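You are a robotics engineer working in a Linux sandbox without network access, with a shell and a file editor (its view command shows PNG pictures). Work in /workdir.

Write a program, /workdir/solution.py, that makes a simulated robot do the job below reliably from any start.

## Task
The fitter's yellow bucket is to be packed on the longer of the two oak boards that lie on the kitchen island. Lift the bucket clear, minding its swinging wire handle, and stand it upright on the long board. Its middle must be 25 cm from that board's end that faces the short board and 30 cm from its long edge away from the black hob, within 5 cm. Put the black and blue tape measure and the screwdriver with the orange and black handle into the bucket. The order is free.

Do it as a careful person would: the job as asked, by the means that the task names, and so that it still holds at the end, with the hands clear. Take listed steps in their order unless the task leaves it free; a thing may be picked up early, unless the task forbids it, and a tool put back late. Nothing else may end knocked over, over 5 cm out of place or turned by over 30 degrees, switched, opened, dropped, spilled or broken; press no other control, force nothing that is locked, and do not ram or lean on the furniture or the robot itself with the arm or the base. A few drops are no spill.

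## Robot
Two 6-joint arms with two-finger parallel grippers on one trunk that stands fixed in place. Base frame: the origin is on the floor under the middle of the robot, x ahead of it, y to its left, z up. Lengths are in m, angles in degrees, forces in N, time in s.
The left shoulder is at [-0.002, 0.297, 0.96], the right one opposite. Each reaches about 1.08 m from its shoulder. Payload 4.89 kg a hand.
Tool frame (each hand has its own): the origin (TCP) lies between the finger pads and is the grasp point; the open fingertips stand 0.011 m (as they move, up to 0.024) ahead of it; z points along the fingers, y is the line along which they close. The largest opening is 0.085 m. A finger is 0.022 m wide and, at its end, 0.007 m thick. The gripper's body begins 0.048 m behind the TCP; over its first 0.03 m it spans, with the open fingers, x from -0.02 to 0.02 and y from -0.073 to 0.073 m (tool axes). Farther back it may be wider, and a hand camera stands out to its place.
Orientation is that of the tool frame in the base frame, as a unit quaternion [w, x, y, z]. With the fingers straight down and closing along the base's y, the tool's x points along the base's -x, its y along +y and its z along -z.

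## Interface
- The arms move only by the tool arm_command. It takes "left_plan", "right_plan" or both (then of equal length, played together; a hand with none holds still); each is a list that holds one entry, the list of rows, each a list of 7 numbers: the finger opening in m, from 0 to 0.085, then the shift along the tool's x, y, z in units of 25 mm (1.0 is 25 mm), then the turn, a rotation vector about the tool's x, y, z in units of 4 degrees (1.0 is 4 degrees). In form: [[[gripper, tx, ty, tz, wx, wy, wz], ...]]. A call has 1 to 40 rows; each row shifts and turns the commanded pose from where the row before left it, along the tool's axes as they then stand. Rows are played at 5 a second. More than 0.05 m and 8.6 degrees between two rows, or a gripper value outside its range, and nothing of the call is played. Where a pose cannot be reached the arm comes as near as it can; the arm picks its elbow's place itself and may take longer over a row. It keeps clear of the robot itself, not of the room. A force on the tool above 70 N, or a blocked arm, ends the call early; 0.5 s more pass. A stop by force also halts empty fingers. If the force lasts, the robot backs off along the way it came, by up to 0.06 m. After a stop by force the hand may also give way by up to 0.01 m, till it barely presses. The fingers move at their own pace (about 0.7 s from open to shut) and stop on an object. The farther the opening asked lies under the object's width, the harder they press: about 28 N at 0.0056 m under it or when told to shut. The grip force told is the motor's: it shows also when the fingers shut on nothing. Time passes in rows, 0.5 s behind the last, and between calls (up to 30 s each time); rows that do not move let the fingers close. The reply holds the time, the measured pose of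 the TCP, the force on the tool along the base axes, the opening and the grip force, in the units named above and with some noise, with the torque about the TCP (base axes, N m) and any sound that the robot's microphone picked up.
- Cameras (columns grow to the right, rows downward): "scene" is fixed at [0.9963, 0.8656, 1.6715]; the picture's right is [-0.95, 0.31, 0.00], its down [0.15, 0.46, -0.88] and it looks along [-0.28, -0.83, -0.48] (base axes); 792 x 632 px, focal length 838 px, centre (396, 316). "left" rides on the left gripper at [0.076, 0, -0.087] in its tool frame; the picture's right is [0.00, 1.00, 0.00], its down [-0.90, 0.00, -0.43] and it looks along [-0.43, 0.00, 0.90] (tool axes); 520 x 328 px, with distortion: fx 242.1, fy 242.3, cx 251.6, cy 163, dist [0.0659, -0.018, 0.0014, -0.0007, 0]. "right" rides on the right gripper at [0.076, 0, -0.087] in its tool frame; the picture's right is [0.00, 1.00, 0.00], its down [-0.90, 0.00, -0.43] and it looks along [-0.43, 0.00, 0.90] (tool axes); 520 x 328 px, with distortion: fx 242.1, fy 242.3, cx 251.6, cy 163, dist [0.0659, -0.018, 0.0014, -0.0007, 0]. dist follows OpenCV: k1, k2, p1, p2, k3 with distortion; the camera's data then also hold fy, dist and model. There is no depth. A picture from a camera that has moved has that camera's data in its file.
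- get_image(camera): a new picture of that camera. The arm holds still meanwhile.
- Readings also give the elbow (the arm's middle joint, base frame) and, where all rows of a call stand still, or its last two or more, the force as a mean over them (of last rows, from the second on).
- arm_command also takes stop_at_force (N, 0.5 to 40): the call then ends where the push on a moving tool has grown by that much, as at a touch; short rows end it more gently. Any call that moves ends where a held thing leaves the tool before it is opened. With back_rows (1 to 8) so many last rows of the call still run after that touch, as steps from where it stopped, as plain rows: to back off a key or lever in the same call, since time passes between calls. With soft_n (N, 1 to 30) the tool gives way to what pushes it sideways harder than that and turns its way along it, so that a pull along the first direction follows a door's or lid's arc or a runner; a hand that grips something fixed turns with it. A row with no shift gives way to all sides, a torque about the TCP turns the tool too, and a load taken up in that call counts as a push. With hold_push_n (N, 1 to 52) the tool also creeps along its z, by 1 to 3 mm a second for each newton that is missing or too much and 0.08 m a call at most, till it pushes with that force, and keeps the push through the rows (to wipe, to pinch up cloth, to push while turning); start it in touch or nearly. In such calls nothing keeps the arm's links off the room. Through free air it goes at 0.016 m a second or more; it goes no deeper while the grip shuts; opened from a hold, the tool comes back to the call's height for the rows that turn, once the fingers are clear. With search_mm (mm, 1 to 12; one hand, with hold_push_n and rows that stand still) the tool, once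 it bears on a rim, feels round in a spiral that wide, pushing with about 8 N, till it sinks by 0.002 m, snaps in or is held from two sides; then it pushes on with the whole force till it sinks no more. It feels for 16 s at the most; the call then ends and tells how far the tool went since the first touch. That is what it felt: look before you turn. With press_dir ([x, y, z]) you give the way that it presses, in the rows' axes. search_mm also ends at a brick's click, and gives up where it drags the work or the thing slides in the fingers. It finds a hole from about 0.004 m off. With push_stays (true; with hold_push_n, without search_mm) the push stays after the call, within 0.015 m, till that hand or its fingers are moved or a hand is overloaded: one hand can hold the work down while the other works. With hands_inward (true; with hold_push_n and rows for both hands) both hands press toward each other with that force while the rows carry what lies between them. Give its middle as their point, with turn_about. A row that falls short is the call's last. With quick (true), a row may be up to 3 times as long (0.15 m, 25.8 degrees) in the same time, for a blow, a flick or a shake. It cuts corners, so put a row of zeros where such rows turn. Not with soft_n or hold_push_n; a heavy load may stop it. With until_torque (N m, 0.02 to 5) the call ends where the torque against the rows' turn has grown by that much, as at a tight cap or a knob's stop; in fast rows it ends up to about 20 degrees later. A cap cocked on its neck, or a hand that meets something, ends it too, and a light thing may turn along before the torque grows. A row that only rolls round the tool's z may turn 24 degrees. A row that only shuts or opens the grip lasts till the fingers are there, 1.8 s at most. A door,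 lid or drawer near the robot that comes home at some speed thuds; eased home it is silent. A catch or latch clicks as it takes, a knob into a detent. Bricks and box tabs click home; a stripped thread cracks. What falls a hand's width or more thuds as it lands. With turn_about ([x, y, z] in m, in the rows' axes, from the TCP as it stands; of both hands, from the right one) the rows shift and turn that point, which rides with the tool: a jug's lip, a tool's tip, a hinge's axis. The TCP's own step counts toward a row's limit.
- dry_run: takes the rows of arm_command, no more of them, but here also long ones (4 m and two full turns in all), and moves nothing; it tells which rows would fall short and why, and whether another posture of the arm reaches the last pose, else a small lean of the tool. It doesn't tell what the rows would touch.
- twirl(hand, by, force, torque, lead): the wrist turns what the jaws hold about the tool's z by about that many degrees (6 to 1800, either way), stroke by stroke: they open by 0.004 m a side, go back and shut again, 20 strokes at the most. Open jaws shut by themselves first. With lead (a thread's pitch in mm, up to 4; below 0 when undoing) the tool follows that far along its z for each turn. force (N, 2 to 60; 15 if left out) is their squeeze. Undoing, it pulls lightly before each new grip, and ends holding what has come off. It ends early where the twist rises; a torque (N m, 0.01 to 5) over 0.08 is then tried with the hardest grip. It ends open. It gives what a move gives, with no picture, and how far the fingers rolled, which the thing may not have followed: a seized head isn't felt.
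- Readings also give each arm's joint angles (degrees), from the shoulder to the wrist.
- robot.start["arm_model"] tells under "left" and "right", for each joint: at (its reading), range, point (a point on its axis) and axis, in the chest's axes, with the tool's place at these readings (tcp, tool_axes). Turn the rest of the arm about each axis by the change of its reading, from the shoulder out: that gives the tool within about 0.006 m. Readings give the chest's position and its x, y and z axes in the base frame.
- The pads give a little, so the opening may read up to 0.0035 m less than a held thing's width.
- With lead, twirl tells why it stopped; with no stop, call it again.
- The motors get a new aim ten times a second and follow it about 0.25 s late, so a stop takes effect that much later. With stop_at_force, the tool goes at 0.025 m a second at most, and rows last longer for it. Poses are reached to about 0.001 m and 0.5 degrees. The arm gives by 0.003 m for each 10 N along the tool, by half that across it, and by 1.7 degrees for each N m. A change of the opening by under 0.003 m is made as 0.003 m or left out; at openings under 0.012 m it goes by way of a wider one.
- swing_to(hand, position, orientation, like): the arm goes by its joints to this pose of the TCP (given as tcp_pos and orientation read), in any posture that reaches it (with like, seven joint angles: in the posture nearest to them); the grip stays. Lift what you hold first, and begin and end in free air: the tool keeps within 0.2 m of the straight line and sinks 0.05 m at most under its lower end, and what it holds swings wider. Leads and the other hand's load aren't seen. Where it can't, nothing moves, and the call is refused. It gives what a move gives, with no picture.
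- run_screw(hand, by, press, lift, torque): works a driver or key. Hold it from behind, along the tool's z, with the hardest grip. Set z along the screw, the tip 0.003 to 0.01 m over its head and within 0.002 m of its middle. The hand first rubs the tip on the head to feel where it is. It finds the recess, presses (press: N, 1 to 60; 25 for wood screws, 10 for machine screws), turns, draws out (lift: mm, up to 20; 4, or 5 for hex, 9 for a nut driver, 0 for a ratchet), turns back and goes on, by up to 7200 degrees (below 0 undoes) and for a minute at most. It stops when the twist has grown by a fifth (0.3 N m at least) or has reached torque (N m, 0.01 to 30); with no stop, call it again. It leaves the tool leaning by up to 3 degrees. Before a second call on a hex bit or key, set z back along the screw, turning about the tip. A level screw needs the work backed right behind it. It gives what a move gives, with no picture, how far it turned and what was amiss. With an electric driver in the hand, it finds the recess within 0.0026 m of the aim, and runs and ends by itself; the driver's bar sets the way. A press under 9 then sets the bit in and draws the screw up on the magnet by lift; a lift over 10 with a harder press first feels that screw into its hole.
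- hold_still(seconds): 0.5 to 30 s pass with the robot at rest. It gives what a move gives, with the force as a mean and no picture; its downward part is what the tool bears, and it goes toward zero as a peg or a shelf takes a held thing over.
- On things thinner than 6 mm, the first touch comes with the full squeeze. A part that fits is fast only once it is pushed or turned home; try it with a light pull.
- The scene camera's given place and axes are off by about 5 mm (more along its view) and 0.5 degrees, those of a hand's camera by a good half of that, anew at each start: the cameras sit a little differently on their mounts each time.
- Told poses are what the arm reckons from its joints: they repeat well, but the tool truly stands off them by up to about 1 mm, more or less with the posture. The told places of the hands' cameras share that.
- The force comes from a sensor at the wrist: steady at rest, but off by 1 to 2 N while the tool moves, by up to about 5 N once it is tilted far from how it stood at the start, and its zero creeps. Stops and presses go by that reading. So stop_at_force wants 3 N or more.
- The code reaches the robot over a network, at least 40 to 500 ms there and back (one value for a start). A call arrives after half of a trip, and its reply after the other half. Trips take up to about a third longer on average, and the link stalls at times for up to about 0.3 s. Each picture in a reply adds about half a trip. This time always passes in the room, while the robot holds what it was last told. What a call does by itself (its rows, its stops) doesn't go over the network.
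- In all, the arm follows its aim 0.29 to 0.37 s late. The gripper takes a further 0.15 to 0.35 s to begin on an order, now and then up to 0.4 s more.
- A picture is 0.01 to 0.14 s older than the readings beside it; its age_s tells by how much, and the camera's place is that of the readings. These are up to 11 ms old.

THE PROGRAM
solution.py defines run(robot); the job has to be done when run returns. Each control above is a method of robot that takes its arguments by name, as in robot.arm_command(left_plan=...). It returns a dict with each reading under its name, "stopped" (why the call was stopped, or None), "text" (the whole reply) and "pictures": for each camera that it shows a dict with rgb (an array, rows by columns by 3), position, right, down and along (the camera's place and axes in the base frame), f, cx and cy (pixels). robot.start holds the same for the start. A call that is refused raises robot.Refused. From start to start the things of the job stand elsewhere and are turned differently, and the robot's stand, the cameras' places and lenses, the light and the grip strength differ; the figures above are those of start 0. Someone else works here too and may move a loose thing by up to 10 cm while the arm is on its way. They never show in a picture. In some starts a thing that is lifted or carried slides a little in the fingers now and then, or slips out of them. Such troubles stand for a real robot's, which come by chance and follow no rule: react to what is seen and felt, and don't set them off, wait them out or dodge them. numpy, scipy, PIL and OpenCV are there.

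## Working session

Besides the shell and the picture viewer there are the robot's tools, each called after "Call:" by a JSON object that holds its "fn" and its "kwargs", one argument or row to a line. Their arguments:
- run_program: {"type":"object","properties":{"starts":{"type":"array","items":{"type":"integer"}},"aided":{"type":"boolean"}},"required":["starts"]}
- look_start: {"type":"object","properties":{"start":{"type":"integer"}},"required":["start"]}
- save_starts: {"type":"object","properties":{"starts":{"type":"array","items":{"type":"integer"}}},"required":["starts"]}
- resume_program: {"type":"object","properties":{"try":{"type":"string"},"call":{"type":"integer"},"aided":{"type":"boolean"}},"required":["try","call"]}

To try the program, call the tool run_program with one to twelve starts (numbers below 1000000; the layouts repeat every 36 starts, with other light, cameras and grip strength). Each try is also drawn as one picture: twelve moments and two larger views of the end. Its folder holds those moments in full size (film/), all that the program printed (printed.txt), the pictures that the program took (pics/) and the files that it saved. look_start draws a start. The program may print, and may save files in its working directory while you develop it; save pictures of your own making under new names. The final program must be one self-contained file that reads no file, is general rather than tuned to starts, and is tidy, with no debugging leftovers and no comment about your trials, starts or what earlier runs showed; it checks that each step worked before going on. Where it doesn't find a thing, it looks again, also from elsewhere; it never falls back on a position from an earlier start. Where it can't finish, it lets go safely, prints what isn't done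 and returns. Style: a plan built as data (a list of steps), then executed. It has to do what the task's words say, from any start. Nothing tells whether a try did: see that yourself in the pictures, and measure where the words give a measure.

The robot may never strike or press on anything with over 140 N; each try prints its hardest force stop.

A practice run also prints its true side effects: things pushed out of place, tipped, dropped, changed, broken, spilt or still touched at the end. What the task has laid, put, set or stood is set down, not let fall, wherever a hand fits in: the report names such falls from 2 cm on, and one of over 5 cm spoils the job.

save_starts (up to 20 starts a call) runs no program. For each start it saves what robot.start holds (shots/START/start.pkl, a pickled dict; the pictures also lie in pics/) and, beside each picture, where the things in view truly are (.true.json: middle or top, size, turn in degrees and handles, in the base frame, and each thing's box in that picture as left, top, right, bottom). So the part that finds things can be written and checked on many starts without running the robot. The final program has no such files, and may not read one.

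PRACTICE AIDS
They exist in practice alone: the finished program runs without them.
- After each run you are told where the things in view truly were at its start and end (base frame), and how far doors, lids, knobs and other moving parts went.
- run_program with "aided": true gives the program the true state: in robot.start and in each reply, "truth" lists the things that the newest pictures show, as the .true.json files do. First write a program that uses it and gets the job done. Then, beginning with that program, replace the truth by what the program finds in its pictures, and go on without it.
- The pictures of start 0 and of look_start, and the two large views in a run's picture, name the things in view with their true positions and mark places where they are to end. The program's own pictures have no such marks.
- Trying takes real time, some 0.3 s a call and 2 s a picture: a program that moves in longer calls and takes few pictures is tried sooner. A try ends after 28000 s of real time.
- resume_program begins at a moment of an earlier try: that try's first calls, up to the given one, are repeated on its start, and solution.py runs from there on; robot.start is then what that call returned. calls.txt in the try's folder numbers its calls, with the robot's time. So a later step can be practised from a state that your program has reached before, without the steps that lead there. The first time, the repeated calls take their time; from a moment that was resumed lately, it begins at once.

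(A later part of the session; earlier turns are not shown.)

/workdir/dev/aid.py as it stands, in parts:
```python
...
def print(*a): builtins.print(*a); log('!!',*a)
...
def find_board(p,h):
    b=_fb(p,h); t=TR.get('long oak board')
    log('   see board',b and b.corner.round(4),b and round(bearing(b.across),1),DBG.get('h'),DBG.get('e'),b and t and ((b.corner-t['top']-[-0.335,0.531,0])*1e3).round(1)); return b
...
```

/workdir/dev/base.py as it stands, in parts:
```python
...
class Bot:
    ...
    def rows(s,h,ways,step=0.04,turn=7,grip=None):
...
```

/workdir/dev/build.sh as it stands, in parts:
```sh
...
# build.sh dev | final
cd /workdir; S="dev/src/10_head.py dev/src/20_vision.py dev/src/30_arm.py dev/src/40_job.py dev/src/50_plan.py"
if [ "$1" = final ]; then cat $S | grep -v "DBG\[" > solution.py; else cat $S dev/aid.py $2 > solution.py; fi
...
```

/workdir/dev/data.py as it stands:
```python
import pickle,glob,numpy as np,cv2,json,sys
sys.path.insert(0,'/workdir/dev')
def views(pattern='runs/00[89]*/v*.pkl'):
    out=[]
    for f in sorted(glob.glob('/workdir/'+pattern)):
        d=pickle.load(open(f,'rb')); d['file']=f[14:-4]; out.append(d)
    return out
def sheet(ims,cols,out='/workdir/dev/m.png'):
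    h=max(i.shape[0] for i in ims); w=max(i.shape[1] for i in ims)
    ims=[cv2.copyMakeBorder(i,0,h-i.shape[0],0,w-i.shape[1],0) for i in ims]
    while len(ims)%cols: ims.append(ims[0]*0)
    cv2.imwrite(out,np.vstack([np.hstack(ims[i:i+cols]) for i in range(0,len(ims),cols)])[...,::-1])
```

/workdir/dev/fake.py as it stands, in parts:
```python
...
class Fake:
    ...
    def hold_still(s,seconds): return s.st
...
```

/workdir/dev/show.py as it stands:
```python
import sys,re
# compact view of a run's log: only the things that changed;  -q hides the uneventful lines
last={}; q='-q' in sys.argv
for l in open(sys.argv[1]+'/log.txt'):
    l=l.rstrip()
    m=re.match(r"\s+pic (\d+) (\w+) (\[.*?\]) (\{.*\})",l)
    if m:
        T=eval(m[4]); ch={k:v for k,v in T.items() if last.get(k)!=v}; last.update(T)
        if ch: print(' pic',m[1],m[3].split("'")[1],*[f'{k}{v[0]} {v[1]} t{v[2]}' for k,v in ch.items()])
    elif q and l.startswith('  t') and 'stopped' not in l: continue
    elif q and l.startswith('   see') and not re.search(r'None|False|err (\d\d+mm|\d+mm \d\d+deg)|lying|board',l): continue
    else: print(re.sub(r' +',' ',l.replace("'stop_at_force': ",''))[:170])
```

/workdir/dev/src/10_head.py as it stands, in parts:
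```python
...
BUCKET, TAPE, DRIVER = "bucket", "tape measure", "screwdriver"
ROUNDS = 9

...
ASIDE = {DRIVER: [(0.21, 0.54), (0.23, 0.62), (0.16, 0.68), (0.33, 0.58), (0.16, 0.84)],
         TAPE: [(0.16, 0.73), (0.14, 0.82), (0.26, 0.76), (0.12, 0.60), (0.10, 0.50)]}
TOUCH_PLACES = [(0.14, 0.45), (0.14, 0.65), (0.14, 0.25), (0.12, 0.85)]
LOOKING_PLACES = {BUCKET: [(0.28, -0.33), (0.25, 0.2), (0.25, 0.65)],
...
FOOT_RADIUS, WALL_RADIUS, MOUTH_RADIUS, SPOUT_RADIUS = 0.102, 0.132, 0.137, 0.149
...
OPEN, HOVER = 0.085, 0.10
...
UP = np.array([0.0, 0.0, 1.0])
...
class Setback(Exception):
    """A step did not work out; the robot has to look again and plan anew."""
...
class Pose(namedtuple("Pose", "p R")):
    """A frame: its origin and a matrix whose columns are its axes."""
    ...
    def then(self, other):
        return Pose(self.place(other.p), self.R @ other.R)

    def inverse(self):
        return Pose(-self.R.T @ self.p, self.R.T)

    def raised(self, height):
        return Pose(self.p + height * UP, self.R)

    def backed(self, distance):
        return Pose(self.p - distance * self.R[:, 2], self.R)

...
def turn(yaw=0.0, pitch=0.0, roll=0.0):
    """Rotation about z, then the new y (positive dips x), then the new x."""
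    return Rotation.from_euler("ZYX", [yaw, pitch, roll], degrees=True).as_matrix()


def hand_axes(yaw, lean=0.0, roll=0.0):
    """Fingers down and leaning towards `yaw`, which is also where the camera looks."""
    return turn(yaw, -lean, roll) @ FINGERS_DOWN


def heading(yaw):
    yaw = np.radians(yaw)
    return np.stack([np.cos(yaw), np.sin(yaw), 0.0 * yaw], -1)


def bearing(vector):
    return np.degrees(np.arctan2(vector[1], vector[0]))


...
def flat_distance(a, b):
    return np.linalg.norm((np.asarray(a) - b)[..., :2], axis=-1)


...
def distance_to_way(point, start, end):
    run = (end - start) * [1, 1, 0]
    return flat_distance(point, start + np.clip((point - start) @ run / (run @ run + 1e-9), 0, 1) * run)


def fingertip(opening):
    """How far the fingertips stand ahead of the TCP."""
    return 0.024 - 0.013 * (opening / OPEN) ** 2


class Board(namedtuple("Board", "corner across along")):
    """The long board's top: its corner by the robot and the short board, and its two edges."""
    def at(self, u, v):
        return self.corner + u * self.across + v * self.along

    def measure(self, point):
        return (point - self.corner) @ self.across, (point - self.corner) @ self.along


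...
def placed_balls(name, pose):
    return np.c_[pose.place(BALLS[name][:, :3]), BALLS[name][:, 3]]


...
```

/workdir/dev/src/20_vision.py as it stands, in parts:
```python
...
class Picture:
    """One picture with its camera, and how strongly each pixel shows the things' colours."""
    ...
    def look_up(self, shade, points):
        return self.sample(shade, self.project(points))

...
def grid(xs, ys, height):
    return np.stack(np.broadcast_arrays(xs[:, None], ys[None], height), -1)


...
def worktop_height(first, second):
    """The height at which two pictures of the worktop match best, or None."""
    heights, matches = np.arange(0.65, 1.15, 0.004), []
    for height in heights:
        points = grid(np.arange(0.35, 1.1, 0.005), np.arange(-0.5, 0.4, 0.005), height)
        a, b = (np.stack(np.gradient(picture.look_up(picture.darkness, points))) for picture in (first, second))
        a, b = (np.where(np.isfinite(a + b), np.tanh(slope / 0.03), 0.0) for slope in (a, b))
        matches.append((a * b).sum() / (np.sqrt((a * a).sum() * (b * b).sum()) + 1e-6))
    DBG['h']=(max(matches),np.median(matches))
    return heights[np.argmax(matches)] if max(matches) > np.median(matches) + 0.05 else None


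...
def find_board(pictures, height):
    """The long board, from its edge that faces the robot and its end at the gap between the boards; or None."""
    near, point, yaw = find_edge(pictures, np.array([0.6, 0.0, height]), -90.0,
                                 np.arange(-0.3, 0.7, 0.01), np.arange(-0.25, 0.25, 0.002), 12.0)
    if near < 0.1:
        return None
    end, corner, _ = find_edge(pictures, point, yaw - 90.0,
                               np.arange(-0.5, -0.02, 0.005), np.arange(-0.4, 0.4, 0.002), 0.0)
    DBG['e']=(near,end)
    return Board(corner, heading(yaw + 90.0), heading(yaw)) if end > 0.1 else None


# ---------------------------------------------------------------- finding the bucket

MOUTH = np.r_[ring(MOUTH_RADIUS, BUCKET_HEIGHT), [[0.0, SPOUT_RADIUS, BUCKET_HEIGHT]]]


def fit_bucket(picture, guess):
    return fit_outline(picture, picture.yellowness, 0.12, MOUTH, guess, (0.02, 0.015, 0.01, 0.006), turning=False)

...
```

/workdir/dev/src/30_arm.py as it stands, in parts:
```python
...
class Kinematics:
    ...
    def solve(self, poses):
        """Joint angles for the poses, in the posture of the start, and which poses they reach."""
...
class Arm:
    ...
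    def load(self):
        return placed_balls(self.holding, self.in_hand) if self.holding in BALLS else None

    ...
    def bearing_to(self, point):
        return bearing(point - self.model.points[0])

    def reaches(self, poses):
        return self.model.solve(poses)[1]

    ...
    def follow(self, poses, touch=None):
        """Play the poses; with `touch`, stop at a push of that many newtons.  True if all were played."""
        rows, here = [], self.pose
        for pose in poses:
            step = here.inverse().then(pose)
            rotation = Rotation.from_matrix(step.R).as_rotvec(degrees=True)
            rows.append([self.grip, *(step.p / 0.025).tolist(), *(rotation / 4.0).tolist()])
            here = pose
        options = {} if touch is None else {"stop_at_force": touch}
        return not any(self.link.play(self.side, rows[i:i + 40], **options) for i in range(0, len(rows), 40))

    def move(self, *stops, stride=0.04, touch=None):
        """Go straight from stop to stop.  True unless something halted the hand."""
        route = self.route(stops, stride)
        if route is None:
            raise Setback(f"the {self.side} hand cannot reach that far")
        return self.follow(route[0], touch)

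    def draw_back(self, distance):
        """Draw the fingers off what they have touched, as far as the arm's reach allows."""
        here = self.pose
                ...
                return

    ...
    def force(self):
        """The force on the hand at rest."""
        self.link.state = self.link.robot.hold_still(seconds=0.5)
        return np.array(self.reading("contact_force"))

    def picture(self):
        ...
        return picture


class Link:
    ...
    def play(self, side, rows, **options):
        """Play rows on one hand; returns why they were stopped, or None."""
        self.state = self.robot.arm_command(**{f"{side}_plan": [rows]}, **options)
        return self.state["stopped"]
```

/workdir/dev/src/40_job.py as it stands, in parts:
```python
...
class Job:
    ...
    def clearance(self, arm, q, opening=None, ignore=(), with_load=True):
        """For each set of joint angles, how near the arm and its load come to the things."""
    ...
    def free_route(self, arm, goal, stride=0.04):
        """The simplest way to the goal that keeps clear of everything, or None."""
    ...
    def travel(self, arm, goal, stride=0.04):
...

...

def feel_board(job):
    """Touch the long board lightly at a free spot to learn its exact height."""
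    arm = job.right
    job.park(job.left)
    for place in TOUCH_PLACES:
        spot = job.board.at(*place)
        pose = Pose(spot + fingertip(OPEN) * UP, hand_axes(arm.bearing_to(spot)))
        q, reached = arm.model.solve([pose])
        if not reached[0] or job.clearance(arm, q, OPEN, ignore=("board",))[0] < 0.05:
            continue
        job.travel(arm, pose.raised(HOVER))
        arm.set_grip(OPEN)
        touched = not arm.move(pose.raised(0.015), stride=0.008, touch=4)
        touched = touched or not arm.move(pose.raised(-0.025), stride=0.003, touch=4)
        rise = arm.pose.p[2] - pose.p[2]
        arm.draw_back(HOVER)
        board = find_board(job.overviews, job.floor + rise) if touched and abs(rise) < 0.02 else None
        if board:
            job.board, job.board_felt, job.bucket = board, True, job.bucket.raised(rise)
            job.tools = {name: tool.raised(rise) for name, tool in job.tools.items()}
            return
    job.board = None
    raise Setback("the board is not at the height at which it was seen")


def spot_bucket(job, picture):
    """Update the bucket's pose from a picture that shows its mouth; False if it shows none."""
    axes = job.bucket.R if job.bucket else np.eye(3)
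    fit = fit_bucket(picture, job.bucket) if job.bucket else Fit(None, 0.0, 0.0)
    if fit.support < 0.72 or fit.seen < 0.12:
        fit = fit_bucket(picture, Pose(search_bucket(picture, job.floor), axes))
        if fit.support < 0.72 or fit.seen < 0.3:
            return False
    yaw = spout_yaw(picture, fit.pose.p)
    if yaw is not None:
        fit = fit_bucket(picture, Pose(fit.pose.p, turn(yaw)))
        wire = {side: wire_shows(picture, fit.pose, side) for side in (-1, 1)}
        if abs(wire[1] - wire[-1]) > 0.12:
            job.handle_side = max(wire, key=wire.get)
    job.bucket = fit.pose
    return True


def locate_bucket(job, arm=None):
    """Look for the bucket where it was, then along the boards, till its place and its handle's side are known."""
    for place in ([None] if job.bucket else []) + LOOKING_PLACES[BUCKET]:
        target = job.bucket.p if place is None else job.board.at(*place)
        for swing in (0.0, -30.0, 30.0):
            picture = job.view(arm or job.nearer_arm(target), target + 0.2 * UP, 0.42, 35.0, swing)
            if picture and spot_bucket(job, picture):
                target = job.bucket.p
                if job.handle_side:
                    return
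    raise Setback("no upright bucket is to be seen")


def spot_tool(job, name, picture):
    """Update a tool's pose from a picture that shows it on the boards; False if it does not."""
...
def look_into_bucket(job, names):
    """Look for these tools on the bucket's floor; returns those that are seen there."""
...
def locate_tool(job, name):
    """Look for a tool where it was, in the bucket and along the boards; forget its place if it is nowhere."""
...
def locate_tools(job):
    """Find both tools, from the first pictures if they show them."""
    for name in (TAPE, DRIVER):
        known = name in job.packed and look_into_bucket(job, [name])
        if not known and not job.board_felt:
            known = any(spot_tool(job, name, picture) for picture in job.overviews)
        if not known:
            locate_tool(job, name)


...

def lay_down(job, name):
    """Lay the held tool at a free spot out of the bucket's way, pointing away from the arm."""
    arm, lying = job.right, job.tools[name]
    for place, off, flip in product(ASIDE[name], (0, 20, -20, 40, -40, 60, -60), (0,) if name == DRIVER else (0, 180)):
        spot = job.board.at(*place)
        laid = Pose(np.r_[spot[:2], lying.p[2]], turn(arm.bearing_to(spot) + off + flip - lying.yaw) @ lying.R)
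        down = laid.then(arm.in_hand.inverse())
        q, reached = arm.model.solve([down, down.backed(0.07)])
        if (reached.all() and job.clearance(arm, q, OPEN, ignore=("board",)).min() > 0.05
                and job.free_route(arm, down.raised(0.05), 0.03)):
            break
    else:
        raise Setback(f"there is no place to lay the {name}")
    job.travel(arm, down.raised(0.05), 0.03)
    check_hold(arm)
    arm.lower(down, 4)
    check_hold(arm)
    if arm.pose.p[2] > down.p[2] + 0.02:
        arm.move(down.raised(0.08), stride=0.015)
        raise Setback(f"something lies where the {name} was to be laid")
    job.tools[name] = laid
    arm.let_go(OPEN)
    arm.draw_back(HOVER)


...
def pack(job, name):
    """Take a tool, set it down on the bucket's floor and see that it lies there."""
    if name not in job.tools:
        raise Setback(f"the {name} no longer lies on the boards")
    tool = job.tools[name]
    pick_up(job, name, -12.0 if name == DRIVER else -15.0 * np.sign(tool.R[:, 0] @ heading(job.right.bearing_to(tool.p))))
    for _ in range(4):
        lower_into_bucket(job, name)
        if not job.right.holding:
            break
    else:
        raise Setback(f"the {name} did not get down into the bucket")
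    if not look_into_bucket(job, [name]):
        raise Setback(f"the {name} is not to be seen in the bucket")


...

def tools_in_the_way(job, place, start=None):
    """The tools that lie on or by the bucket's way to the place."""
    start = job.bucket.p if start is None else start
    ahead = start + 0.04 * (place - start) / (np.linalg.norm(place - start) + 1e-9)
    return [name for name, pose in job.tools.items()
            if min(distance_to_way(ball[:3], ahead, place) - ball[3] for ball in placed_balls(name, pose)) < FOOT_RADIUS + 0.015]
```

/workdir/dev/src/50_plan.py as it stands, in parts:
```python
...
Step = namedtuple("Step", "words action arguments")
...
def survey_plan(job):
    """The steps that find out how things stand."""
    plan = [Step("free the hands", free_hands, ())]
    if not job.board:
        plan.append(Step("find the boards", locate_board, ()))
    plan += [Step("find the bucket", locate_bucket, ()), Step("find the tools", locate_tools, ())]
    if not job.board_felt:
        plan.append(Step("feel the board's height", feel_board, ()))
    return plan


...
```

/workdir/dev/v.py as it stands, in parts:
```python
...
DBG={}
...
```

Call:
{"fn": "run_program", "kwargs": {
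  "starts": [0,2,3,4,5,6,7,8,9,10,13,15],
  "aided": true
}}

```text
start 0: the program ran to its end; ended at 20 s after 11 calls; force stops 0; side effects: none; picture: runs/011_start0/film.png
truly, at the start (base frame, m): bucket middle [0.8, 0.24, 1.036], turned 0.0 degrees; long oak board top [0.85, -0.566, 0.904], turned -90.0 degrees; tape measure middle [0.757, -0.282, 0.937], turned -43.0 degrees; cross screwdriver middle [0.621, -0.429, 0.919], turned 171.0 degrees
truly, at the end (base frame, m): bucket middle [0.8, 0.24, 1.036], turned 0.0 degrees; long oak board top [0.85, -0.566, 0.904], turned -90.0 degrees; tape measure middle [0.757, -0.282, 0.937], turned -43.0 degrees; cross screwdriver middle [0.621, -0.429, 0.919], turned 171.0 degrees
truly, parts that move: bucket handle turns from 93 (shut) to -93 (open) degrees: 93 at the start, 93 to 93 on the way, 93 at the end

start 2: the program ran to its end; ended at 19 s after 11 calls; force stops 0; side effects: none; picture: runs/011_start2/film.png
truly, at the start (base frame, m): bucket middle [0.8, 0.34, 1.036], turned 0.0 degrees; long oak board top [0.85, -0.466, 0.904], turned -90.0 degrees; tape measure middle [0.74, 0.02, 0.937], turned 96.0 degrees; cross screwdriver middle [0.626, -0.375, 0.919], turned 43.0 degrees
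truly, at the end (base frame, m): bucket middle [0.8, 0.34, 1.036], turned 0.0 degrees; long oak board top [0.85, -0.466, 0.904], turned -90.0 degrees; tape measure middle [0.74, 0.02, 0.937], turned 96.0 degrees; cross screwdriver middle [0.626, -0.375, 0.919], turned 43.0 degrees

start 3: the program ran to its end; ended at 16 s after 11 calls; force stops 0; side effects: none; picture: runs/011_start3/film.png
truly, at the start (base frame, m): bucket middle [0.8, 0.34, 1.036], turned 0.0 degrees; long oak board top [0.85, -0.466, 0.904], turned -90.0 degrees; tape measure middle [0.763, -0.119, 0.937], turned 16.0 degrees; cross screwdriver middle [0.623, -0.188, 0.919], turned -94.0 degrees
truly, at the end (base frame, m): bucket middle [0.8, 0.34, 1.036], turned 0.0 degrees; long oak board top [0.85, -0.466, 0.904], turned -90.0 degrees; tape measure middle [0.763, -0.119, 0.937], turned 16.0 degrees; cross screwdriver middle [0.623, -0.188, 0.919], turned -94.0 degrees

start 4: the program ran to its end; ended at 19 s after 11 calls; force stops 0; side effects: none; picture: runs/011_start4/film.png
truly, at the start (base frame, m): bucket middle [0.85, 0.29, 1.036], turned 0.0 degrees; long oak board top [0.9, -0.516, 0.904], turned -90.0 degrees; tape measure middle [0.615, -0.035, 0.937], turned -127.0 degrees; cross screwdriver middle [0.721, -0.382, 0.919], turned 132.0 degrees
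truly, at the end (base frame, m): bucket middle [0.85, 0.29, 1.036], turned 0.0 degrees; long oak board top [0.9, -0.516, 0.904], turned -90.0 degrees; tape measure middle [0.615, -0.035, 0.937], turned -127.0 degrees; cross screwdriver middle [0.721, -0.382, 0.919], turned 132.0 degrees

start 5: the program ran to its end; ended at 17 s after 11 calls; force stops 0; side effects: none; picture: runs/011_start5/film.png
truly, at the start (base frame, m): bucket middle [0.8, 0.24, 1.036], turned 0.0 degrees; long oak board top [0.85, -0.566, 0.904], turned -90.0 degrees; tape measure middle [0.564, -0.146, 0.937], turned -109.0 degrees; cross screwdriver middle [0.7, -0.426, 0.919], turned 13.0 degrees
truly, at the end (base frame, m): bucket middle [0.8, 0.24, 1.036], turned 0.0 degrees; long oak board top [0.85, -0.566, 0.904], turned -90.0 degrees; tape measure middle [0.564, -0.146, 0.937], turned -109.0 degrees; cross screwdriver middle [0.7, -0.426, 0.919], turned 13.0 degrees
truly, parts that move: bucket handle turns from 93 (shut) to -93 (open) degrees: 93 at the start, 93 to 93 on the way, 93 at the end

start 6: the program ran to its end; ended at 21 s after 11 calls; force stops 0; side effects: none; picture: runs/011_start6/film.png
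truly, at the start (base frame, m): bucket middle [0.8, 0.24, 1.036], turned 0.0 degrees; long oak board top [0.85, -0.566, 0.904], turned -90.0 degrees; tape measure middle [0.786, -0.189, 0.937], turned -17.0 degrees; cross screwdriver middle [0.752, -0.446, 0.919], turned -13.0 degrees
truly, at the end (base frame, m): bucket middle [0.8, 0.24, 1.036], turned 0.0 degrees; long oak board top [0.85, -0.566, 0.904], turned -90.0 degrees; tape measure middle [0.786, -0.189, 0.937], turned -17.0 degrees; cross screwdriver middle [0.752, -0.446, 0.919], turned -13.0 degrees
truly, parts that move: bucket handle turns from 93 (shut) to -93 (open) degrees: 93 at the start, 93 to 93 on the way, 93 at the end

start 7: the program ran to its end; ended at 17 s after 11 calls; force stops 0; side effects: none; picture: runs/011_start7/film.png
truly, at the start (base frame, m): bucket middle [0.85, 0.29, 1.036], turned 0.0 degrees; long oak board top [0.9, -0.516, 0.904], turned -90.0 degrees; tape measure middle [0.803, -0.168, 0.937], turned 66.0 degrees; cross screwdriver middle [0.664, -0.249, 0.919], turned 114.0 degrees
truly, at the end (base frame, m): bucket middle [0.85, 0.29, 1.036], turned 0.0 degrees; long oak board top [0.9, -0.516, 0.904], turned -90.0 degrees; tape measure middle [0.803, -0.168, 0.937], turned 66.0 degrees; cross screwdriver middle [0.664, -0.249, 0.919], turned 114.0 degrees

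start 8: the program ran to its end; ended at 17 s after 11 calls; force stops 0; side effects: none; picture: runs/011_start8/film.png
truly, at the start (base frame, m): bucket middle [0.8, 0.24, 1.036], turned 0.0 degrees; long oak board top [0.85, -0.566, 0.904], turned -90.0 degrees; tape measure middle [0.705, -0.146, 0.937], turned 52.0 degrees; cross screwdriver middle [0.655, -0.363, 0.919], turned -57.0 degrees
truly, at the end (base frame, m): bucket middle [0.8, 0.24, 1.036], turned 0.0 degrees; long oak board top [0.85, -0.566, 0.904], turned -90.0 degrees; tape measure middle [0.705, -0.146, 0.937], turned 52.0 degrees; cross screwdriver middle [0.655, -0.363, 0.919], turned -57.0 degrees
truly, parts that move: bucket handle turns from 93 (shut) to -93 (open) degrees: 93 at the start, 93 to 93 on the way, 93 at the end

start 9: the program ran to its end; ended at 18 s after 11 calls; force stops 0; side effects: none; picture: runs/011_start9/film.png
truly, at the start (base frame, m): bucket middle [0.8, 0.29, 1.036], turned 0.0 degrees; long oak board top [0.85, -0.516, 0.904], turned -90.0 degrees; tape measure middle [0.695, -0.278, 0.937], turned 108.0 degrees; cross screwdriver middle [0.577, -0.22, 0.919], turned -109.0 degrees
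truly, at the end (base frame, m): bucket middle [0.8, 0.29, 1.036], turned 0.0 degrees; long oak board top [0.85, -0.516, 0.904], turned -90.0 degrees; tape measure middle [0.695, -0.278, 0.937], turned 108.0 degrees; cross screwdriver middle [0.577, -0.22, 0.919], turned -109.0 degrees

start 10: the program ran to its end; ended at 18 s after 11 calls; force stops 0; side effects: none; picture: runs/011_start10/film.png
truly, at the start (base frame, m): bucket middle [0.8, 0.29, 1.036], turned 0.0 degrees; long oak board top [0.85, -0.516, 0.904], turned -90.0 degrees; tape measure middle [0.818, -0.096, 0.937], turned 130.0 degrees; cross screwdriver middle [0.683, -0.373, 0.919], turned -97.0 degrees
truly, at the end (base frame, m): bucket middle [0.8, 0.29, 1.036], turned 0.0 degrees; long oak board top [0.85, -0.516, 0.904], turned -90.0 degrees; tape measure middle [0.818, -0.096, 0.937], turned 130.0 degrees; cross screwdriver middle [0.683, -0.373, 0.919], turned -97.0 degrees

start 13: the program ran to its end; ended at 17 s after 11 calls; force stops 0; side effects: none; picture: runs/011_start13/film.png
truly, at the start (base frame, m): bucket middle [0.85, 0.24, 1.036], turned 0.0 degrees; long oak board top [0.9, -0.566, 0.904], turned -90.0 degrees; tape measure middle [0.741, -0.296, 0.937], turned 108.0 degrees; cross screwdriver middle [0.719, -0.484, 0.919], turned -76.0 degrees
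truly, at the end (base frame, m): bucket middle [0.85, 0.24, 1.036], turned 0.0 degrees; long oak board top [0.9, -0.566, 0.904], turned -90.0 degrees; tape measure middle [0.741, -0.296, 0.937], turned 108.0 degrees; cross screwdriver middle [0.719, -0.484, 0.919], turned -76.0 degrees

start 15: the program ran to its end; ended at 19 s after 11 calls; force stops 0; side effects: none; picture: runs/011_start15/film.png
truly, at the start (base frame, m): bucket middle [0.8, 0.29, 1.036], turned 0.0 degrees; long oak board top [0.85, -0.516, 0.904], turned -90.0 degrees; tape measure middle [0.705, -0.098, 0.937], turned -43.0 degrees; cross screwdriver middle [0.588, -0.452, 0.919], turned -137.0 degrees
truly, at the end (base frame, m): bucket middle [0.8, 0.29, 1.036], turned 0.0 degrees; long oak board top [0.85, -0.516, 0.904], turned -90.0 degrees; tape measure middle [0.705, -0.098, 0.937], turned -43.0 degrees; cross screwdriver middle [0.588, -0.452, 0.919], turned -137.0 degrees
```

```bash
cd /workdir && cat > dev/t_height.py <<'E'
exec(open('/workdir/dev/v.py').read())
import glob,pickle,time
def meet(pictures,corners):
    rays=[(p.camera.p,(c-p.camera.p)/np.linalg.norm(c-p.camera.p)) for p,c in zip(pictures,corners)]
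    A=[np.eye(3)-np.outer(d,d) for _,d in rays]
    x=np.linalg.solve(sum(A),sum(a@o for a,(o,_) in zip(A,rays)))
    return x,max(np.linalg.norm(a@(x-o)) for a,(o,_) in zip(A,rays))
for d in sorted(glob.glob('runs/011*')+glob.glob('runs/010*')):
    vs=[pickle.load(open(f,'rb')) for f in sorted(glob.glob(d+'/v00[0-4].pkl'))]
    vs=[v for v in vs if v['cam']=='right' and 'locate_board' in v['who']]
    ps=[Picture(v['pic'],v['opening']) for v in vs]
    T=[v['truth']['long oak board'] for v in vs if 'long oak board' in v['truth']][0]; C=np.array(T['top'])+[-0.335,0.531,0]
    out=[]
    bs=[]
    for p in ps:
        DBG['e']=(0,0); b=find_board([p],0.85); bs.append(b); out.append('%.2f/%.2f'%DBG['e'])
    print(d[5:],*out, 'sweep %.0f'%((worktop_height(*ps[:2])-0.904)*1e3))
    for i in range(len(ps)-1):
        if bs[i] and bs[i+1]:
            x,r=meet(ps[i:i+2],[bs[i].corner,bs[i+1].corner]); print('    ',i,((x-C)*1e3).round(0),round(r*1e3,1),end='')
    print()
E
python3 dev/t_height.py
```

```text
010_start1 0.23/0.10 0.24/0.12 sweep 2

010_start11 0.26/0.05 0.24/0.12 sweep -14

011_start0 0.20/0.28 0.18/0.11 0.20/0.26 0.15/0.28 0.21/0.09 sweep 2
     0 [-4.  2. -0.] 1.8     1 [-3.  3. -3.] 1.6     2 [-14.  -1.  14.] 2.6
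011_start10 0.25/0.27 0.23/0.15 0.22/0.11 0.23/0.28 0.24/0.11 sweep -2
     0 [-0.  4.  0.] 1.0     1 [-2.  2.  0.] 3.0     2 [  8.  11. -24.] 0.1     3 [-0.  5. -2.] 2.6
011_start13 0.24/0.26 0.24/0.08 0.22/0.26 0.25/0.27 0.22/0.08 sweep -2
     2 [  1.  10. -15.] 2.2
011_start15 0.26/0.27 0.23/0.15 0.25/0.09 0.21/0.28 0.25/0.11 sweep -6
     0 [-2.  8. -4.] 0.8     3 [-4.  7. -2.] 2.6
011_start2 0.19/0.07 0.15/0.10 0.18/0.04 0.15/0.22 0.21/0.08 sweep 6

011_start3 0.26/0.09 0.24/0.16 0.24/0.06 0.26/0.22 0.23/0.10 sweep 2
     3 [-5.  1.  0.] 0.9
011_start4 0.25/0.27 0.23/0.07 0.24/0.15 0.25/0.28 0.23/0.04 sweep -2
     2 [ 10.  15. -35.] 0.7
011_start5 0.18/0.24 0.17/0.08 0.17/0.22 0.20/0.25 0.16/0.05 sweep -2
     2 [-4.  5. -9.] 0.4
011_start6 0.24/0.27 0.19/0.11 0.23/0.26 0.19/0.29 0.22/0.09 sweep -2
     0 [-9.  1. -2.] 0.1     1 [ -8.   6. -10.] 0.8     2 [ -5.   6. -16.] 2.2
011_start7 0.25/0.27 0.24/0.11 0.21/0.15 0.26/0.28 0.23/0.08 sweep -2
     0 [ 1. -2. -1.] 1.8     1 [-1. -4. -1.] 3.4     2 [  5.   1. -17.] 0.7
011_start8 0.20/0.25 0.16/0.10 0.21/0.24 0.14/0.27 0.22/0.08 sweep 2
     2 [-12.  -0.   9.] 2.3
011_start9 0.26/0.28 0.24/0.16 0.26/0.09 0.26/0.28 0.24/0.12 sweep 2
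     0 [-4.  3.  2.] 0.0     3 [-6.  3.  2.] 1.3
```

```bash
cd /workdir && cat > dev/t_height.py <<'E'
exec(open('/workdir/dev/v.py').read())
import glob,pickle,time
def wh(first,second,mode):
    heights, matches = np.arange(0.65, 1.15, 0.004), []
    base=(second.camera.p-first.camera.p)[:2]; base/=np.linalg.norm(base)
    for height in heights:
        points = grid(np.arange(0.35, 1.1, 0.005), np.arange(-0.5, 0.4, 0.005), height)
        a, b = (np.tensordot(base,np.gradient(picture.look_up(picture.darkness, points)),1) for picture in (first, second))
        a, b = (np.where(np.isfinite(a + b), np.tanh(slope / mode), 0.0) for slope in (a, b))
        matches.append((a * b).sum() / (np.sqrt((a * a).sum() * (b * b).sum()) + 1e-6))
    return heights[np.argmax(matches)],max(matches)-np.median(matches)
for d in sorted(glob.glob('runs/011*')+glob.glob('runs/010*')):
    vs=[pickle.load(open(f,'rb')) for f in sorted(glob.glob(d+'/v00[0-4].pkl'))]
    vs=[v for v in vs if v['cam']=='right' and 'locate_board' in v['who']]
    ps=[Picture(v['pic'],v['opening']) for v in vs]
    T=[v['truth']['long oak board'] for v in vs if 'long oak board' in v['truth']][0]; C=np.array(T['top'])+[-0.335,0.531,0]
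    print(d[5:],end=' ')
    for i in range(len(ps)-1):
        h,m=wh(ps[i],ps[i+1],0.03); b=find_board(ps[i:i+2],h)
        print('| %.0f %.2f %.2f/%.2f'%((h-0.904)*1e3,m,*DBG['e']),b and round(flat_distance(b.corner,C)*1e3),end=' ')
    print()
E
python3 dev/t_height.py
```

```text
010_start1 | 2 0.28 0.25/0.22 8 
010_start11 | -14 0.33 0.26/0.17 8 
011_start0 | 2 0.36 0.20/0.27 5 | 2 0.45 0.18/0.26 5 | 2 0.52 0.18/0.28 11 | -2 0.48 0.19/0.26 4 
011_start10 | -2 0.31 0.25/0.26 5 | 2 0.45 0.22/0.26 3 | 2 0.50 0.21/0.29 4 | 2 0.41 0.24/0.26 3 
011_start13 | -2 0.20 0.25/0.25 8 | -2 0.29 0.24/0.24 8 | 2 0.37 0.24/0.27 8 | 6 0.29 0.23/0.25 8 
011_start15 | -2 0.43 0.25/0.26 8 | -2 0.48 0.23/0.25 8 | -2 0.57 0.22/0.28 8 | -2 0.48 0.24/0.26 8 
011_start2 | 6 0.38 0.18/0.19 3 | 6 0.47 0.15/0.11 10 | -2 0.51 0.15/0.24 6 | -2 0.43 0.18/0.23 6 
011_start3 | -2 0.30 0.26/0.24 4 | -2 0.40 0.25/0.16 4 | -2 0.48 0.26/0.24 3 | -2 0.38 0.26/0.25 4 
011_start4 | -2 0.29 0.25/0.23 6 | -2 0.38 0.25/0.21 6 | -2 0.48 0.24/0.29 5 | -2 0.32 0.23/0.23 5 
011_start5 | -2 0.31 0.19/0.21 7 | 2 0.44 0.17/0.21 8 | 2 0.42 0.18/0.25 9 | -2 0.37 0.19/0.22 9 
011_start6 | -6 0.32 0.23/0.26 10 | -2 0.45 0.22/0.25 11 | -6 0.54 0.20/0.28 8 | -10 0.41 0.21/0.26 8 
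011_start7 | -2 0.29 0.26/0.25 3 | -2 0.35 0.26/0.24 4 | 2 0.45 0.26/0.29 3 | -2 0.33 0.25/0.26 3 
011_start8 | 2 0.38 0.19/0.24 4 | 10 0.47 0.18/0.23 9 | 2 0.53 0.17/0.26 9 | -6 0.45 0.18/0.24 5 
011_start9 | 2 0.37 0.26/0.27 4 | 6 0.46 0.26/0.25 5 | 2 0.53 0.26/0.29 4 | 2 0.42 0.26/0.26 6 
```

```bash
cd /workdir && cat > dev/t_bare.py <<'E'
exec(open('/workdir/dev/v.py').read())
import glob,pickle,time
TOUCH_PLACES=list(product((0.1,0.2),np.arange(0.2,0.75,0.05)))
for d in sorted(glob.glob('runs/011*')+glob.glob('runs/010*')):
    vs=[pickle.load(open(f,'rb')) for f in sorted(glob.glob(d+'/v00[0-1].pkl'))]
    ps=[Picture(v['pic'],v['opening']) for v in vs]
    board=find_board(ps,worktop_height(*ps))
    points = board.at(np.arange(0.02, 0.4, 0.005)[:, None, None], np.arange(0.02, 0.9, 0.005)[:, None])
    shade = np.fmax(*(p.look_up(p.darkness + p.yellowness, points) for p in ps))
    taken = points[~(shade < np.nanmedian(shade) + 0.3)]
    spots = [board.at(*place) for place in TOUCH_PLACES]
    s=max(spots, key=lambda spot: flat_distance(taken, spot).min(initial=1))
    T={}; [T.update(v['truth']) for v in vs]
    print(d[5:],np.round(board.measure(s),2),round(flat_distance(taken,s).min(),3),len(taken),np.isnan(shade).sum(),[round(flat_distance(T[k]['centre'],s),3) for k in ('tape measure','cross screwdriver') if k in T])
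E
python3 dev/t_bare.py
```

```text
010_start1 [0.1  0.55] 0.157 1748 1372 [np.float64(0.37), np.float64(0.259)]
010_start11 [0.1  0.45] 0.27 1283 829 [np.float64(0.387), np.float64(0.37)]
011_start0 [0.1  0.65] 0.2 1722 1172 [np.float64(0.428), np.float64(0.255)]
011_start10 [0.1 0.7] 0.193 1598 1047 [np.float64(0.619), np.float64(0.315)]
011_start13 [0.1 0.7] 0.16 2219 1775 [np.float64(0.439), np.float64(0.251)]
011_start15 [0.1 0.7] 0.188 1457 964 [np.float64(0.585), np.float64(0.226)]
011_start2 [0.1 0.7] 0.179 1313 958 [np.float64(0.668), np.float64(0.261)]
011_start3 [0.1  0.55] 0.195 1359 890 [np.float64(0.398), np.float64(0.298)]
011_start4 [0.2 0.2] 0.16 1939 1576 [np.float64(0.206), np.float64(0.206)]
011_start5 [0.1  0.65] 0.197 1475 1127 [np.float64(0.536), np.float64(0.269)]
011_start6 [0.1  0.65] 0.197 1704 1153 [np.float64(0.523), np.float64(0.274)]
011_start7 [0.1 0.7] 0.155 2039 1533 [np.float64(0.54), np.float64(0.44)]
011_start8 [0.1  0.65] 0.196 1643 1215 [np.float64(0.544), np.float64(0.322)]
011_start9 [0.1 0.7] 0.193 1609 1085 [np.float64(0.411), np.float64(0.464)]
```

```bash
cd /workdir && python3 dev/show.py runs/010_start11 -q | sed -n '35,140p' | cut -c1-190
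```

```text
 see 25 bucket [0.793 0.335 0.89 ] 0 None err 9mm 0deg
 see 26 bucket False False None False
 see 27 bucket [0.81 0.335 0.89 ] 0 None err 11mm 0deg
 see 28 bucket [0.794 0.334 0.89 ] 0 None err 8mm 0deg
 see 29 bucket [0.789 0.321 0.89 ] 0 None err 22mm 0deg
== find the tools 134.0
== feel the board's height 134.0
 t 148.7 right [0.6589, -0.3757, 0.9141] F [-0.1, 0.0, 1.0] w 0.0852 {4} stopped in row 6 (right hand): the force on the tool changed by as much as was asked; the command
 see board [0.5094 0.0652 0.9031] 0.5 (np.float32(0.47924697), np.float32(0.16129489)) (np.float64(0.2630543020319811), np.float64(0.18599071699319428)) [-5.6 0.2 -0.9]
== lay the tape measure aside 151.1
 t 166.6 right [0.8003, -0.0327, 1.0068] F [0.3, -0.1, -0.3] w 0.0216 {} stopped in row 5 (right hand): the held thing left the tool; the commanded pose is now the measur
!! Could not lay the tape measure aside: the tape measure did not come up with the hand.
== free the hands 166.6
!! Could not free the hands: the tape measure has slipped out of the right hand.
== free the hands 173.9
== find the bucket 173.9
 pic 33 view tape m[0.801, -0.033, 0.937] -70.0 t1
== find the tools 181.1
 see 34 tape measure None None None
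 see 35 tape measure [ 0.796 -0.037 0.937] 100 err 6mm 10deg [0.81 0.96 0.59 0.98 0.06]
== lay the tape measure aside 196.3
 t 221.6 right [0.6748, -0.6629, 0.9685] F [-0.8, 0.0, -1.5] w 0.032 {4} stopped in row 7 (right hand): the force on the tool changed by as much as was asked; the command
 pic 39 lay_aside tape m[0.674, -0.663, 0.937] 158.0 t1
== lay the screwdriver aside 226.1
 t 237.9 right [0.599, 0.0361, 0.9375] F [0.5, -0.2, 2.4] w 0.0852 {5} stopped in row 16 (right hand): the force on the tool changed by as much as was asked; the commande
 pic 41 pick_up cross [0.566, -0.074, 0.919] -80.0 t0
 t 254.7 right [0.5843, -0.124, 0.9788] F [-0.1, 0.3, 0.3] w 0.0 {} stopped in row 7 (right hand): the held thing left the tool; the commanded pose is now the measured on
!! Could not lay the screwdriver aside: the screwdriver has slipped out of the right hand.
== free the hands 254.7
== find the bucket 254.7
 pic 44 view cross [0.577, -0.103, 0.919] -71.0 t22
== find the tools 263.0
== lay the screwdriver aside 275.6
 t 290.6 right [0.5639, -0.0619, 0.9796] F [-0.5, 0.0, -0.6] w 0.0 {} stopped in row 6 (right hand): the held thing left the tool; the commanded pose is now the measured 
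!! Could not lay the screwdriver aside: the screwdriver has slipped out of the right hand.
== free the hands 290.6
== find the bucket 290.6
 pic 49 view cross [0.574, -0.093, 0.919] -76.0 t0
== find the tools 299.2
== lay the screwdriver aside 312.0
 t 337.3 right [0.6814, -0.4693, 0.9293] F [-0.4, -0.1, 0.3] w 0.0332 {4} stopped in row 12 (right hand): the force on the tool changed by as much as was asked; the comma
 pic 54 lay_aside cross [0.722, -0.473, 0.919] -5.0 t0
== lift the bucket to the long board's near corner 341.6
 t 374.6 left [0.5376, -0.1389, 1.1301] F [0.1, 0.2, -1.9] w 0.0148 {10} stopped in row 18 (left hand): the force on the tool changed by as much as was asked; the command
 t 377.2 left [0.5383, -0.1388, 1.1296] F [0.2, 0.0, -1.9] w 0.0148 {10} stopped in row 3 (left hand): the force on the tool changed by as much as was asked; the commande
 pic 57 view bucket[0.662, -0.19, 1.036] 14.0 t0
== put the screwdriver into the bucket 390.6
 t 407.6 right [0.6826, -0.4691, 1.058] F [0.6, 0.1, 0.6] w 0.0 {} stopped in row 6 (right hand): the held thing left the tool; the commanded pose is now the measured one
!! Could not put the screwdriver into the bucket: the screwdriver has slipped out of the right hand.
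== free the hands 407.6
== find the bucket 407.6
 pic 60 view cross [0.716, -0.47, 0.919] -4.0 t0
== find the tools 413.7
== put the screwdriver into the bucket 420.6
 pic 65 lower_into_bucket cross [0.657, -0.191, 1.221] 15.0 t15
 pic 66 view bucket[0.658, -0.193, 1.036] 16.0 t0 cross [0.656, -0.187, 0.925] 17.0 t48
== put the tape measure into the bucket 467.9
 pic 69 lower_into_bucket tape m[0.64, -0.146, 1.226] 150.0 t8
 t 510.2 right [0.647, -0.1535, 0.9715] F [-0.1, -0.2, -2.0] w 0.032 {4} stopped in row 11 (right hand): the force on the tool changed by as much as was asked; the comman
 pic 70 view bucket[0.659, -0.193, 1.036] 15.0 t0 tape m[0.635, -0.147, 0.941] 151.0 t1 cross [0.657, -0.188, 0.925] 17.0 t48
== lift the bucket to its place 522.0
 t 544.5 right [0.6904, -0.1328, 1.1328] F [0.8, -0.5, -1.4] w 0.0148 {10} stopped in row 16 (right hand): the force on the tool changed by as much as was asked; the comm
 t 547.0 right [0.6911, -0.1329, 1.1327] F [-0.5, 0.0, -1.6] w 0.0148 {10} stopped in row 4 (right hand): the force on the tool changed by as much as was asked; the comma
 t 549.6 right [0.6911, -0.1329, 1.1327] F [0.0, -0.5, -2.5] w 0.0148 {10} stopped in row 4 (right hand): the force on the tool changed by as much as was asked; the comma
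 t 552.1 right [0.6911, -0.1327, 1.1327] F [-1.0, -0.4, -1.5] w 0.0148 {10} stopped in row 4 (right hand): the force on the tool changed by as much as was asked; the comm
 pic 73 view bucket[0.811, -0.194, 1.036] 9.0 t0 tape m[0.844, -0.15, 0.941] 154.0 t1 cross [0.809, -0.188, 0.925] 10.0 t48
== look the job over 562.2
== free the hands 564.5
== draw the hands back 564.5
!! The packed bucket stands at its place.
```

```bash
cd /workdir && cp -r dev/src dev/src_v2 && python3 - <<'E'
import re
def sub(f,a,b):
    s=open(f).read(); assert s.count(a)==1,(f,a,s.count(a)); open(f,'w').write(s.replace(a,b))
H,V,A,J,P=['dev/src/'+x for x in('10_head.py','20_vision.py','30_arm.py','40_job.py','50_plan.py')]
sub(H,"ROUNDS = 9","ROUNDS = 18")
sub(H,"TOUCH_PLACES = [(0.14, 0.45), (0.14, 0.65), (0.14, 0.25), (0.12, 0.85)]","TOUCH_PLACES = list(product((0.12, 0.22), (0.2, 0.3, 0.4, 0.5, 0.6, 0.7)))")
sub(V,'''    heights, matches = np.arange(0.65, 1.15, 0.004), []
''','''    heights, matches = np.arange(0.65, 1.15, 0.004), []
    shift = heading(bearing(second.camera.p - first.camera.p))[:2]
''')
sub(V,'''        a, b = (np.stack(np.gradient(picture.look_up(picture.darkness, points))) for picture in (first, second))
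''','''        a, b = (np.tensordot(shift, np.gradient(picture.look_up(picture.darkness, points)), 1)
                for picture in (first, second))
''')
sub(V,"np.median(matches) + 0.05 else None","np.median(matches) + 0.08 else None")
sub(V,'''    return Board(corner, heading(yaw + 90.0), heading(yaw)) if end > 0.1 else None
''','''    return Board(corner, heading(yaw + 90.0), heading(yaw)) if end > 0.1 else None


def barest_first(board, pictures, places):
    """The places' points, the farthest from all that does not show as bare wood first."""
    points = board.at(np.arange(0.02, 0.4, 0.005)[:, None, None], np.arange(0.02, 0.9, 0.005)[:, None])
    shade = np.fmax(*(picture.look_up(picture.darkness + picture.yellowness, points) for picture in pictures))
    taken = points[~(shade < np.nanmedian(shade) + 0.3)]
    return sorted((board.at(*place) for place in places), key=lambda spot: -flat_distance(taken, spot).min(initial=1))
''')
sub(A,'''        return not any(self.link.play(self.side, rows[i:i + 40], **options) for i in range(0, len(rows), 40))
''','''        stopped = any(self.link.play(self.side, rows[i:i + 40], **options) for i in range(0, len(rows), 40))
        if stopped and self.holding:
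            self.link.pause()   # fingers that have lost their hold take a moment to shut
        return not stopped
''')
sub(A,'''        self.link.state = self.link.robot.hold_still(seconds=0.5)
        return np.array''','''        self.link.pause()
        return np.array''')
sub(A,'''        return self.state["stopped"]''','''        return self.state["stopped"]

    def pause(self):
        self.state = self.robot.hold_still(seconds=0.5)''')
s=open(J).read()
a=s.index('def feel_board'); b=s.index('def spot_bucket')
s=s[:a]+'''def feel_board(job):
    """Touch the long board lightly at a bare spot to learn its exact height."""
    arm, seen = job.right, job.board
    for spot in barest_first(seen, job.overviews, TOUCH_PLACES)[:3]:
        pose = Pose(spot + fingertip(OPEN) * UP, hand_axes(arm.bearing_to(spot)))
        if not (arm.reaches([pose])[0] and job.free_route(arm, pose.raised(HOVER))):
            continue
        job.travel(arm, pose.raised(HOVER))
        touched = not (arm.move(pose.raised(0.02), stride=0.008, touch=4)
                       and arm.move(pose.raised(-0.03), stride=0.003, touch=4))
        rise = arm.pose.p[2] - pose.p[2]
        arm.draw_back(HOVER)
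        felt = find_board(job.overviews, job.floor + rise) if touched and abs(rise) < 0.028 else None
        if felt:
            job.board, job.board_felt = felt, True
            return
    raise Setback("the board is not at the height at which it was seen")


'''+s[b:]
open(J,'w').write(s)
sub(J,'''    raise Setback("no upright bucket is to be seen")''','''    raise Setback("no upright bucket with its handle is to be seen")''')
sub(J,'''    for name in (TAPE, DRIVER):
        known = name in job.packed and look_into_bucket(job, [name])
        if not known and not job.board_felt:
            known = any(spot_tool(job, name, picture) for picture in job.overviews)
        if not known:
            locate_tool(job, name)
''','''    overviews, job.overviews = job.overviews, []
    for name in (TAPE, DRIVER):
        if not (name in job.packed and look_into_bucket(job, [name])
                or any(spot_tool(job, name, picture) for picture in overviews)):
            locate_tool(job, name)
''')
sub(J,'''    for _ in range(4):
        if not arm.still_holds or arm.move(pinch.raised(-0.002), stride=0.004, touch=10):
            break
        if arm.pose.p[2] < pinch.p[2] + 0.004 or arm.force()[2] > 8.0:
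            break
''','''    height = np.inf
    while arm.still_holds and pinch.p[2] + 0.004 < arm.pose.p[2] < height - 0.002:
        height = arm.pose.p[2]
        arm.move(pinch.raised(-0.002), stride=0.004, touch=10)
''')
sub(J,'''def tools_in_the_way(job, place, start=None):
    """The tools that lie on or by the bucket's way to the place."""
    start = job.bucket.p if start is None else start
    ahead = start + 0.04 * (place - start) / (np.linalg.norm(place - start) + 1e-9)
    return [name for name, pose in job.tools.items()
            if min(distance_to_way(ball[:3], ahead, place) - ball[3] for ball in placed_balls(name, pose)) < FOOT_RADIUS + 0.015]''','''def tools_in_the_way(job, place):
    """Whether a tool lies on or by the bucket's way to the place."""
    ahead = job.bucket.p + 0.04 * heading(bearing(place - job.bucket.p))
    return any(distance_to_way(ball[:3], ahead, place) - ball[3] < FOOT_RADIUS + 0.015
               for name, pose in job.tools.items() for ball in placed_balls(name, pose))''')
sub(P,'''    if not job.board:
        plan.append(Step("find the boards", locate_board, ()))
    plan += [Step("find the bucket", locate_bucket, ()), Step("find the tools", locate_tools, ())]
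    if not job.board_felt:
        plan.append(Step("feel the board's height", feel_board, ()))
    return plan
''','''    if not job.board_felt:
        plan += [Step("find the boards", locate_board, ()), Step("feel the board's height", feel_board, ())]
    return plan + [Step("find the bucket", locate_bucket, ()), Step("find the tools", locate_tools, ())]
''')
sub(J,'''    arm, lying = job.right, job.tools[name]
    for place, off, flip in product(ASIDE[name], (0, 20, -20, 40, -40, 60, -60), (0,) if name == DRIVER else (0, 180)):
        spot = job.board.at(*place)
        laid = Pose(np.r_[spot[:2], lying.p[2]], turn(arm.bearing_to(spot) + off + flip - lying.yaw) @ lying.R)
        down = laid.then(arm.in_hand.inverse())
        q, reached = arm.model.solve([down, down.backed(0.07)])
        if (reached.all() and job.clearance(arm, q, OPEN, ignore=("board",)).min() > 0.05
                and job.free_route(arm, down.raised(0.05), 0.03)):
            break
    else:
        raise Setback(f"there is no place to lay the {name}")
    job.travel''','''    arm, laid = job.right, place_aside(job, name)
    down = laid.then(arm.in_hand.inverse())
    job.travel''')
sub(J,'''def lay_down(job, name):
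    """Lay the held tool at a free spot out of the bucket's way, pointing away from the arm."""
''','''def place_aside(job, name):
    """A free spot for the held tool, out of the bucket's way and pointing away from the arm; else where it lay."""
    arm, lying = job.right, job.tools[name]
    for place, off, flip in product(ASIDE[name], (0, 20, -20, 40, -40, 60, -60), (0,) if name == DRIVER else (0, 180)):
        spot = job.board.at(*place)
        laid = Pose(np.r_[spot[:2], lying.p[2]], turn(arm.bearing_to(spot) + off + flip - lying.yaw) @ lying.R)
        down = laid.then(arm.in_hand.inverse())
        q, reached = arm.model.solve([down, down.backed(0.07)])
        if (reached.all() and job.clearance(arm, q, OPEN, ignore=("board",)).min() > 0.05
                and job.free_route(arm, down.raised(0.05), 0.03)):
            return laid
    return lying


def lay_down(job, name):
    """Set the held tool down on the board and open the hand."""
''')
E
tail -c 50 dev/src/30_arm.py | od -c | tail -3; dev/build.sh dev
```

```text
0000040   t   i   l   l   (   s   e   c   o   n   d   s   =   0   .   5
0000060   )  \n
0000062
1404 solution.py
```

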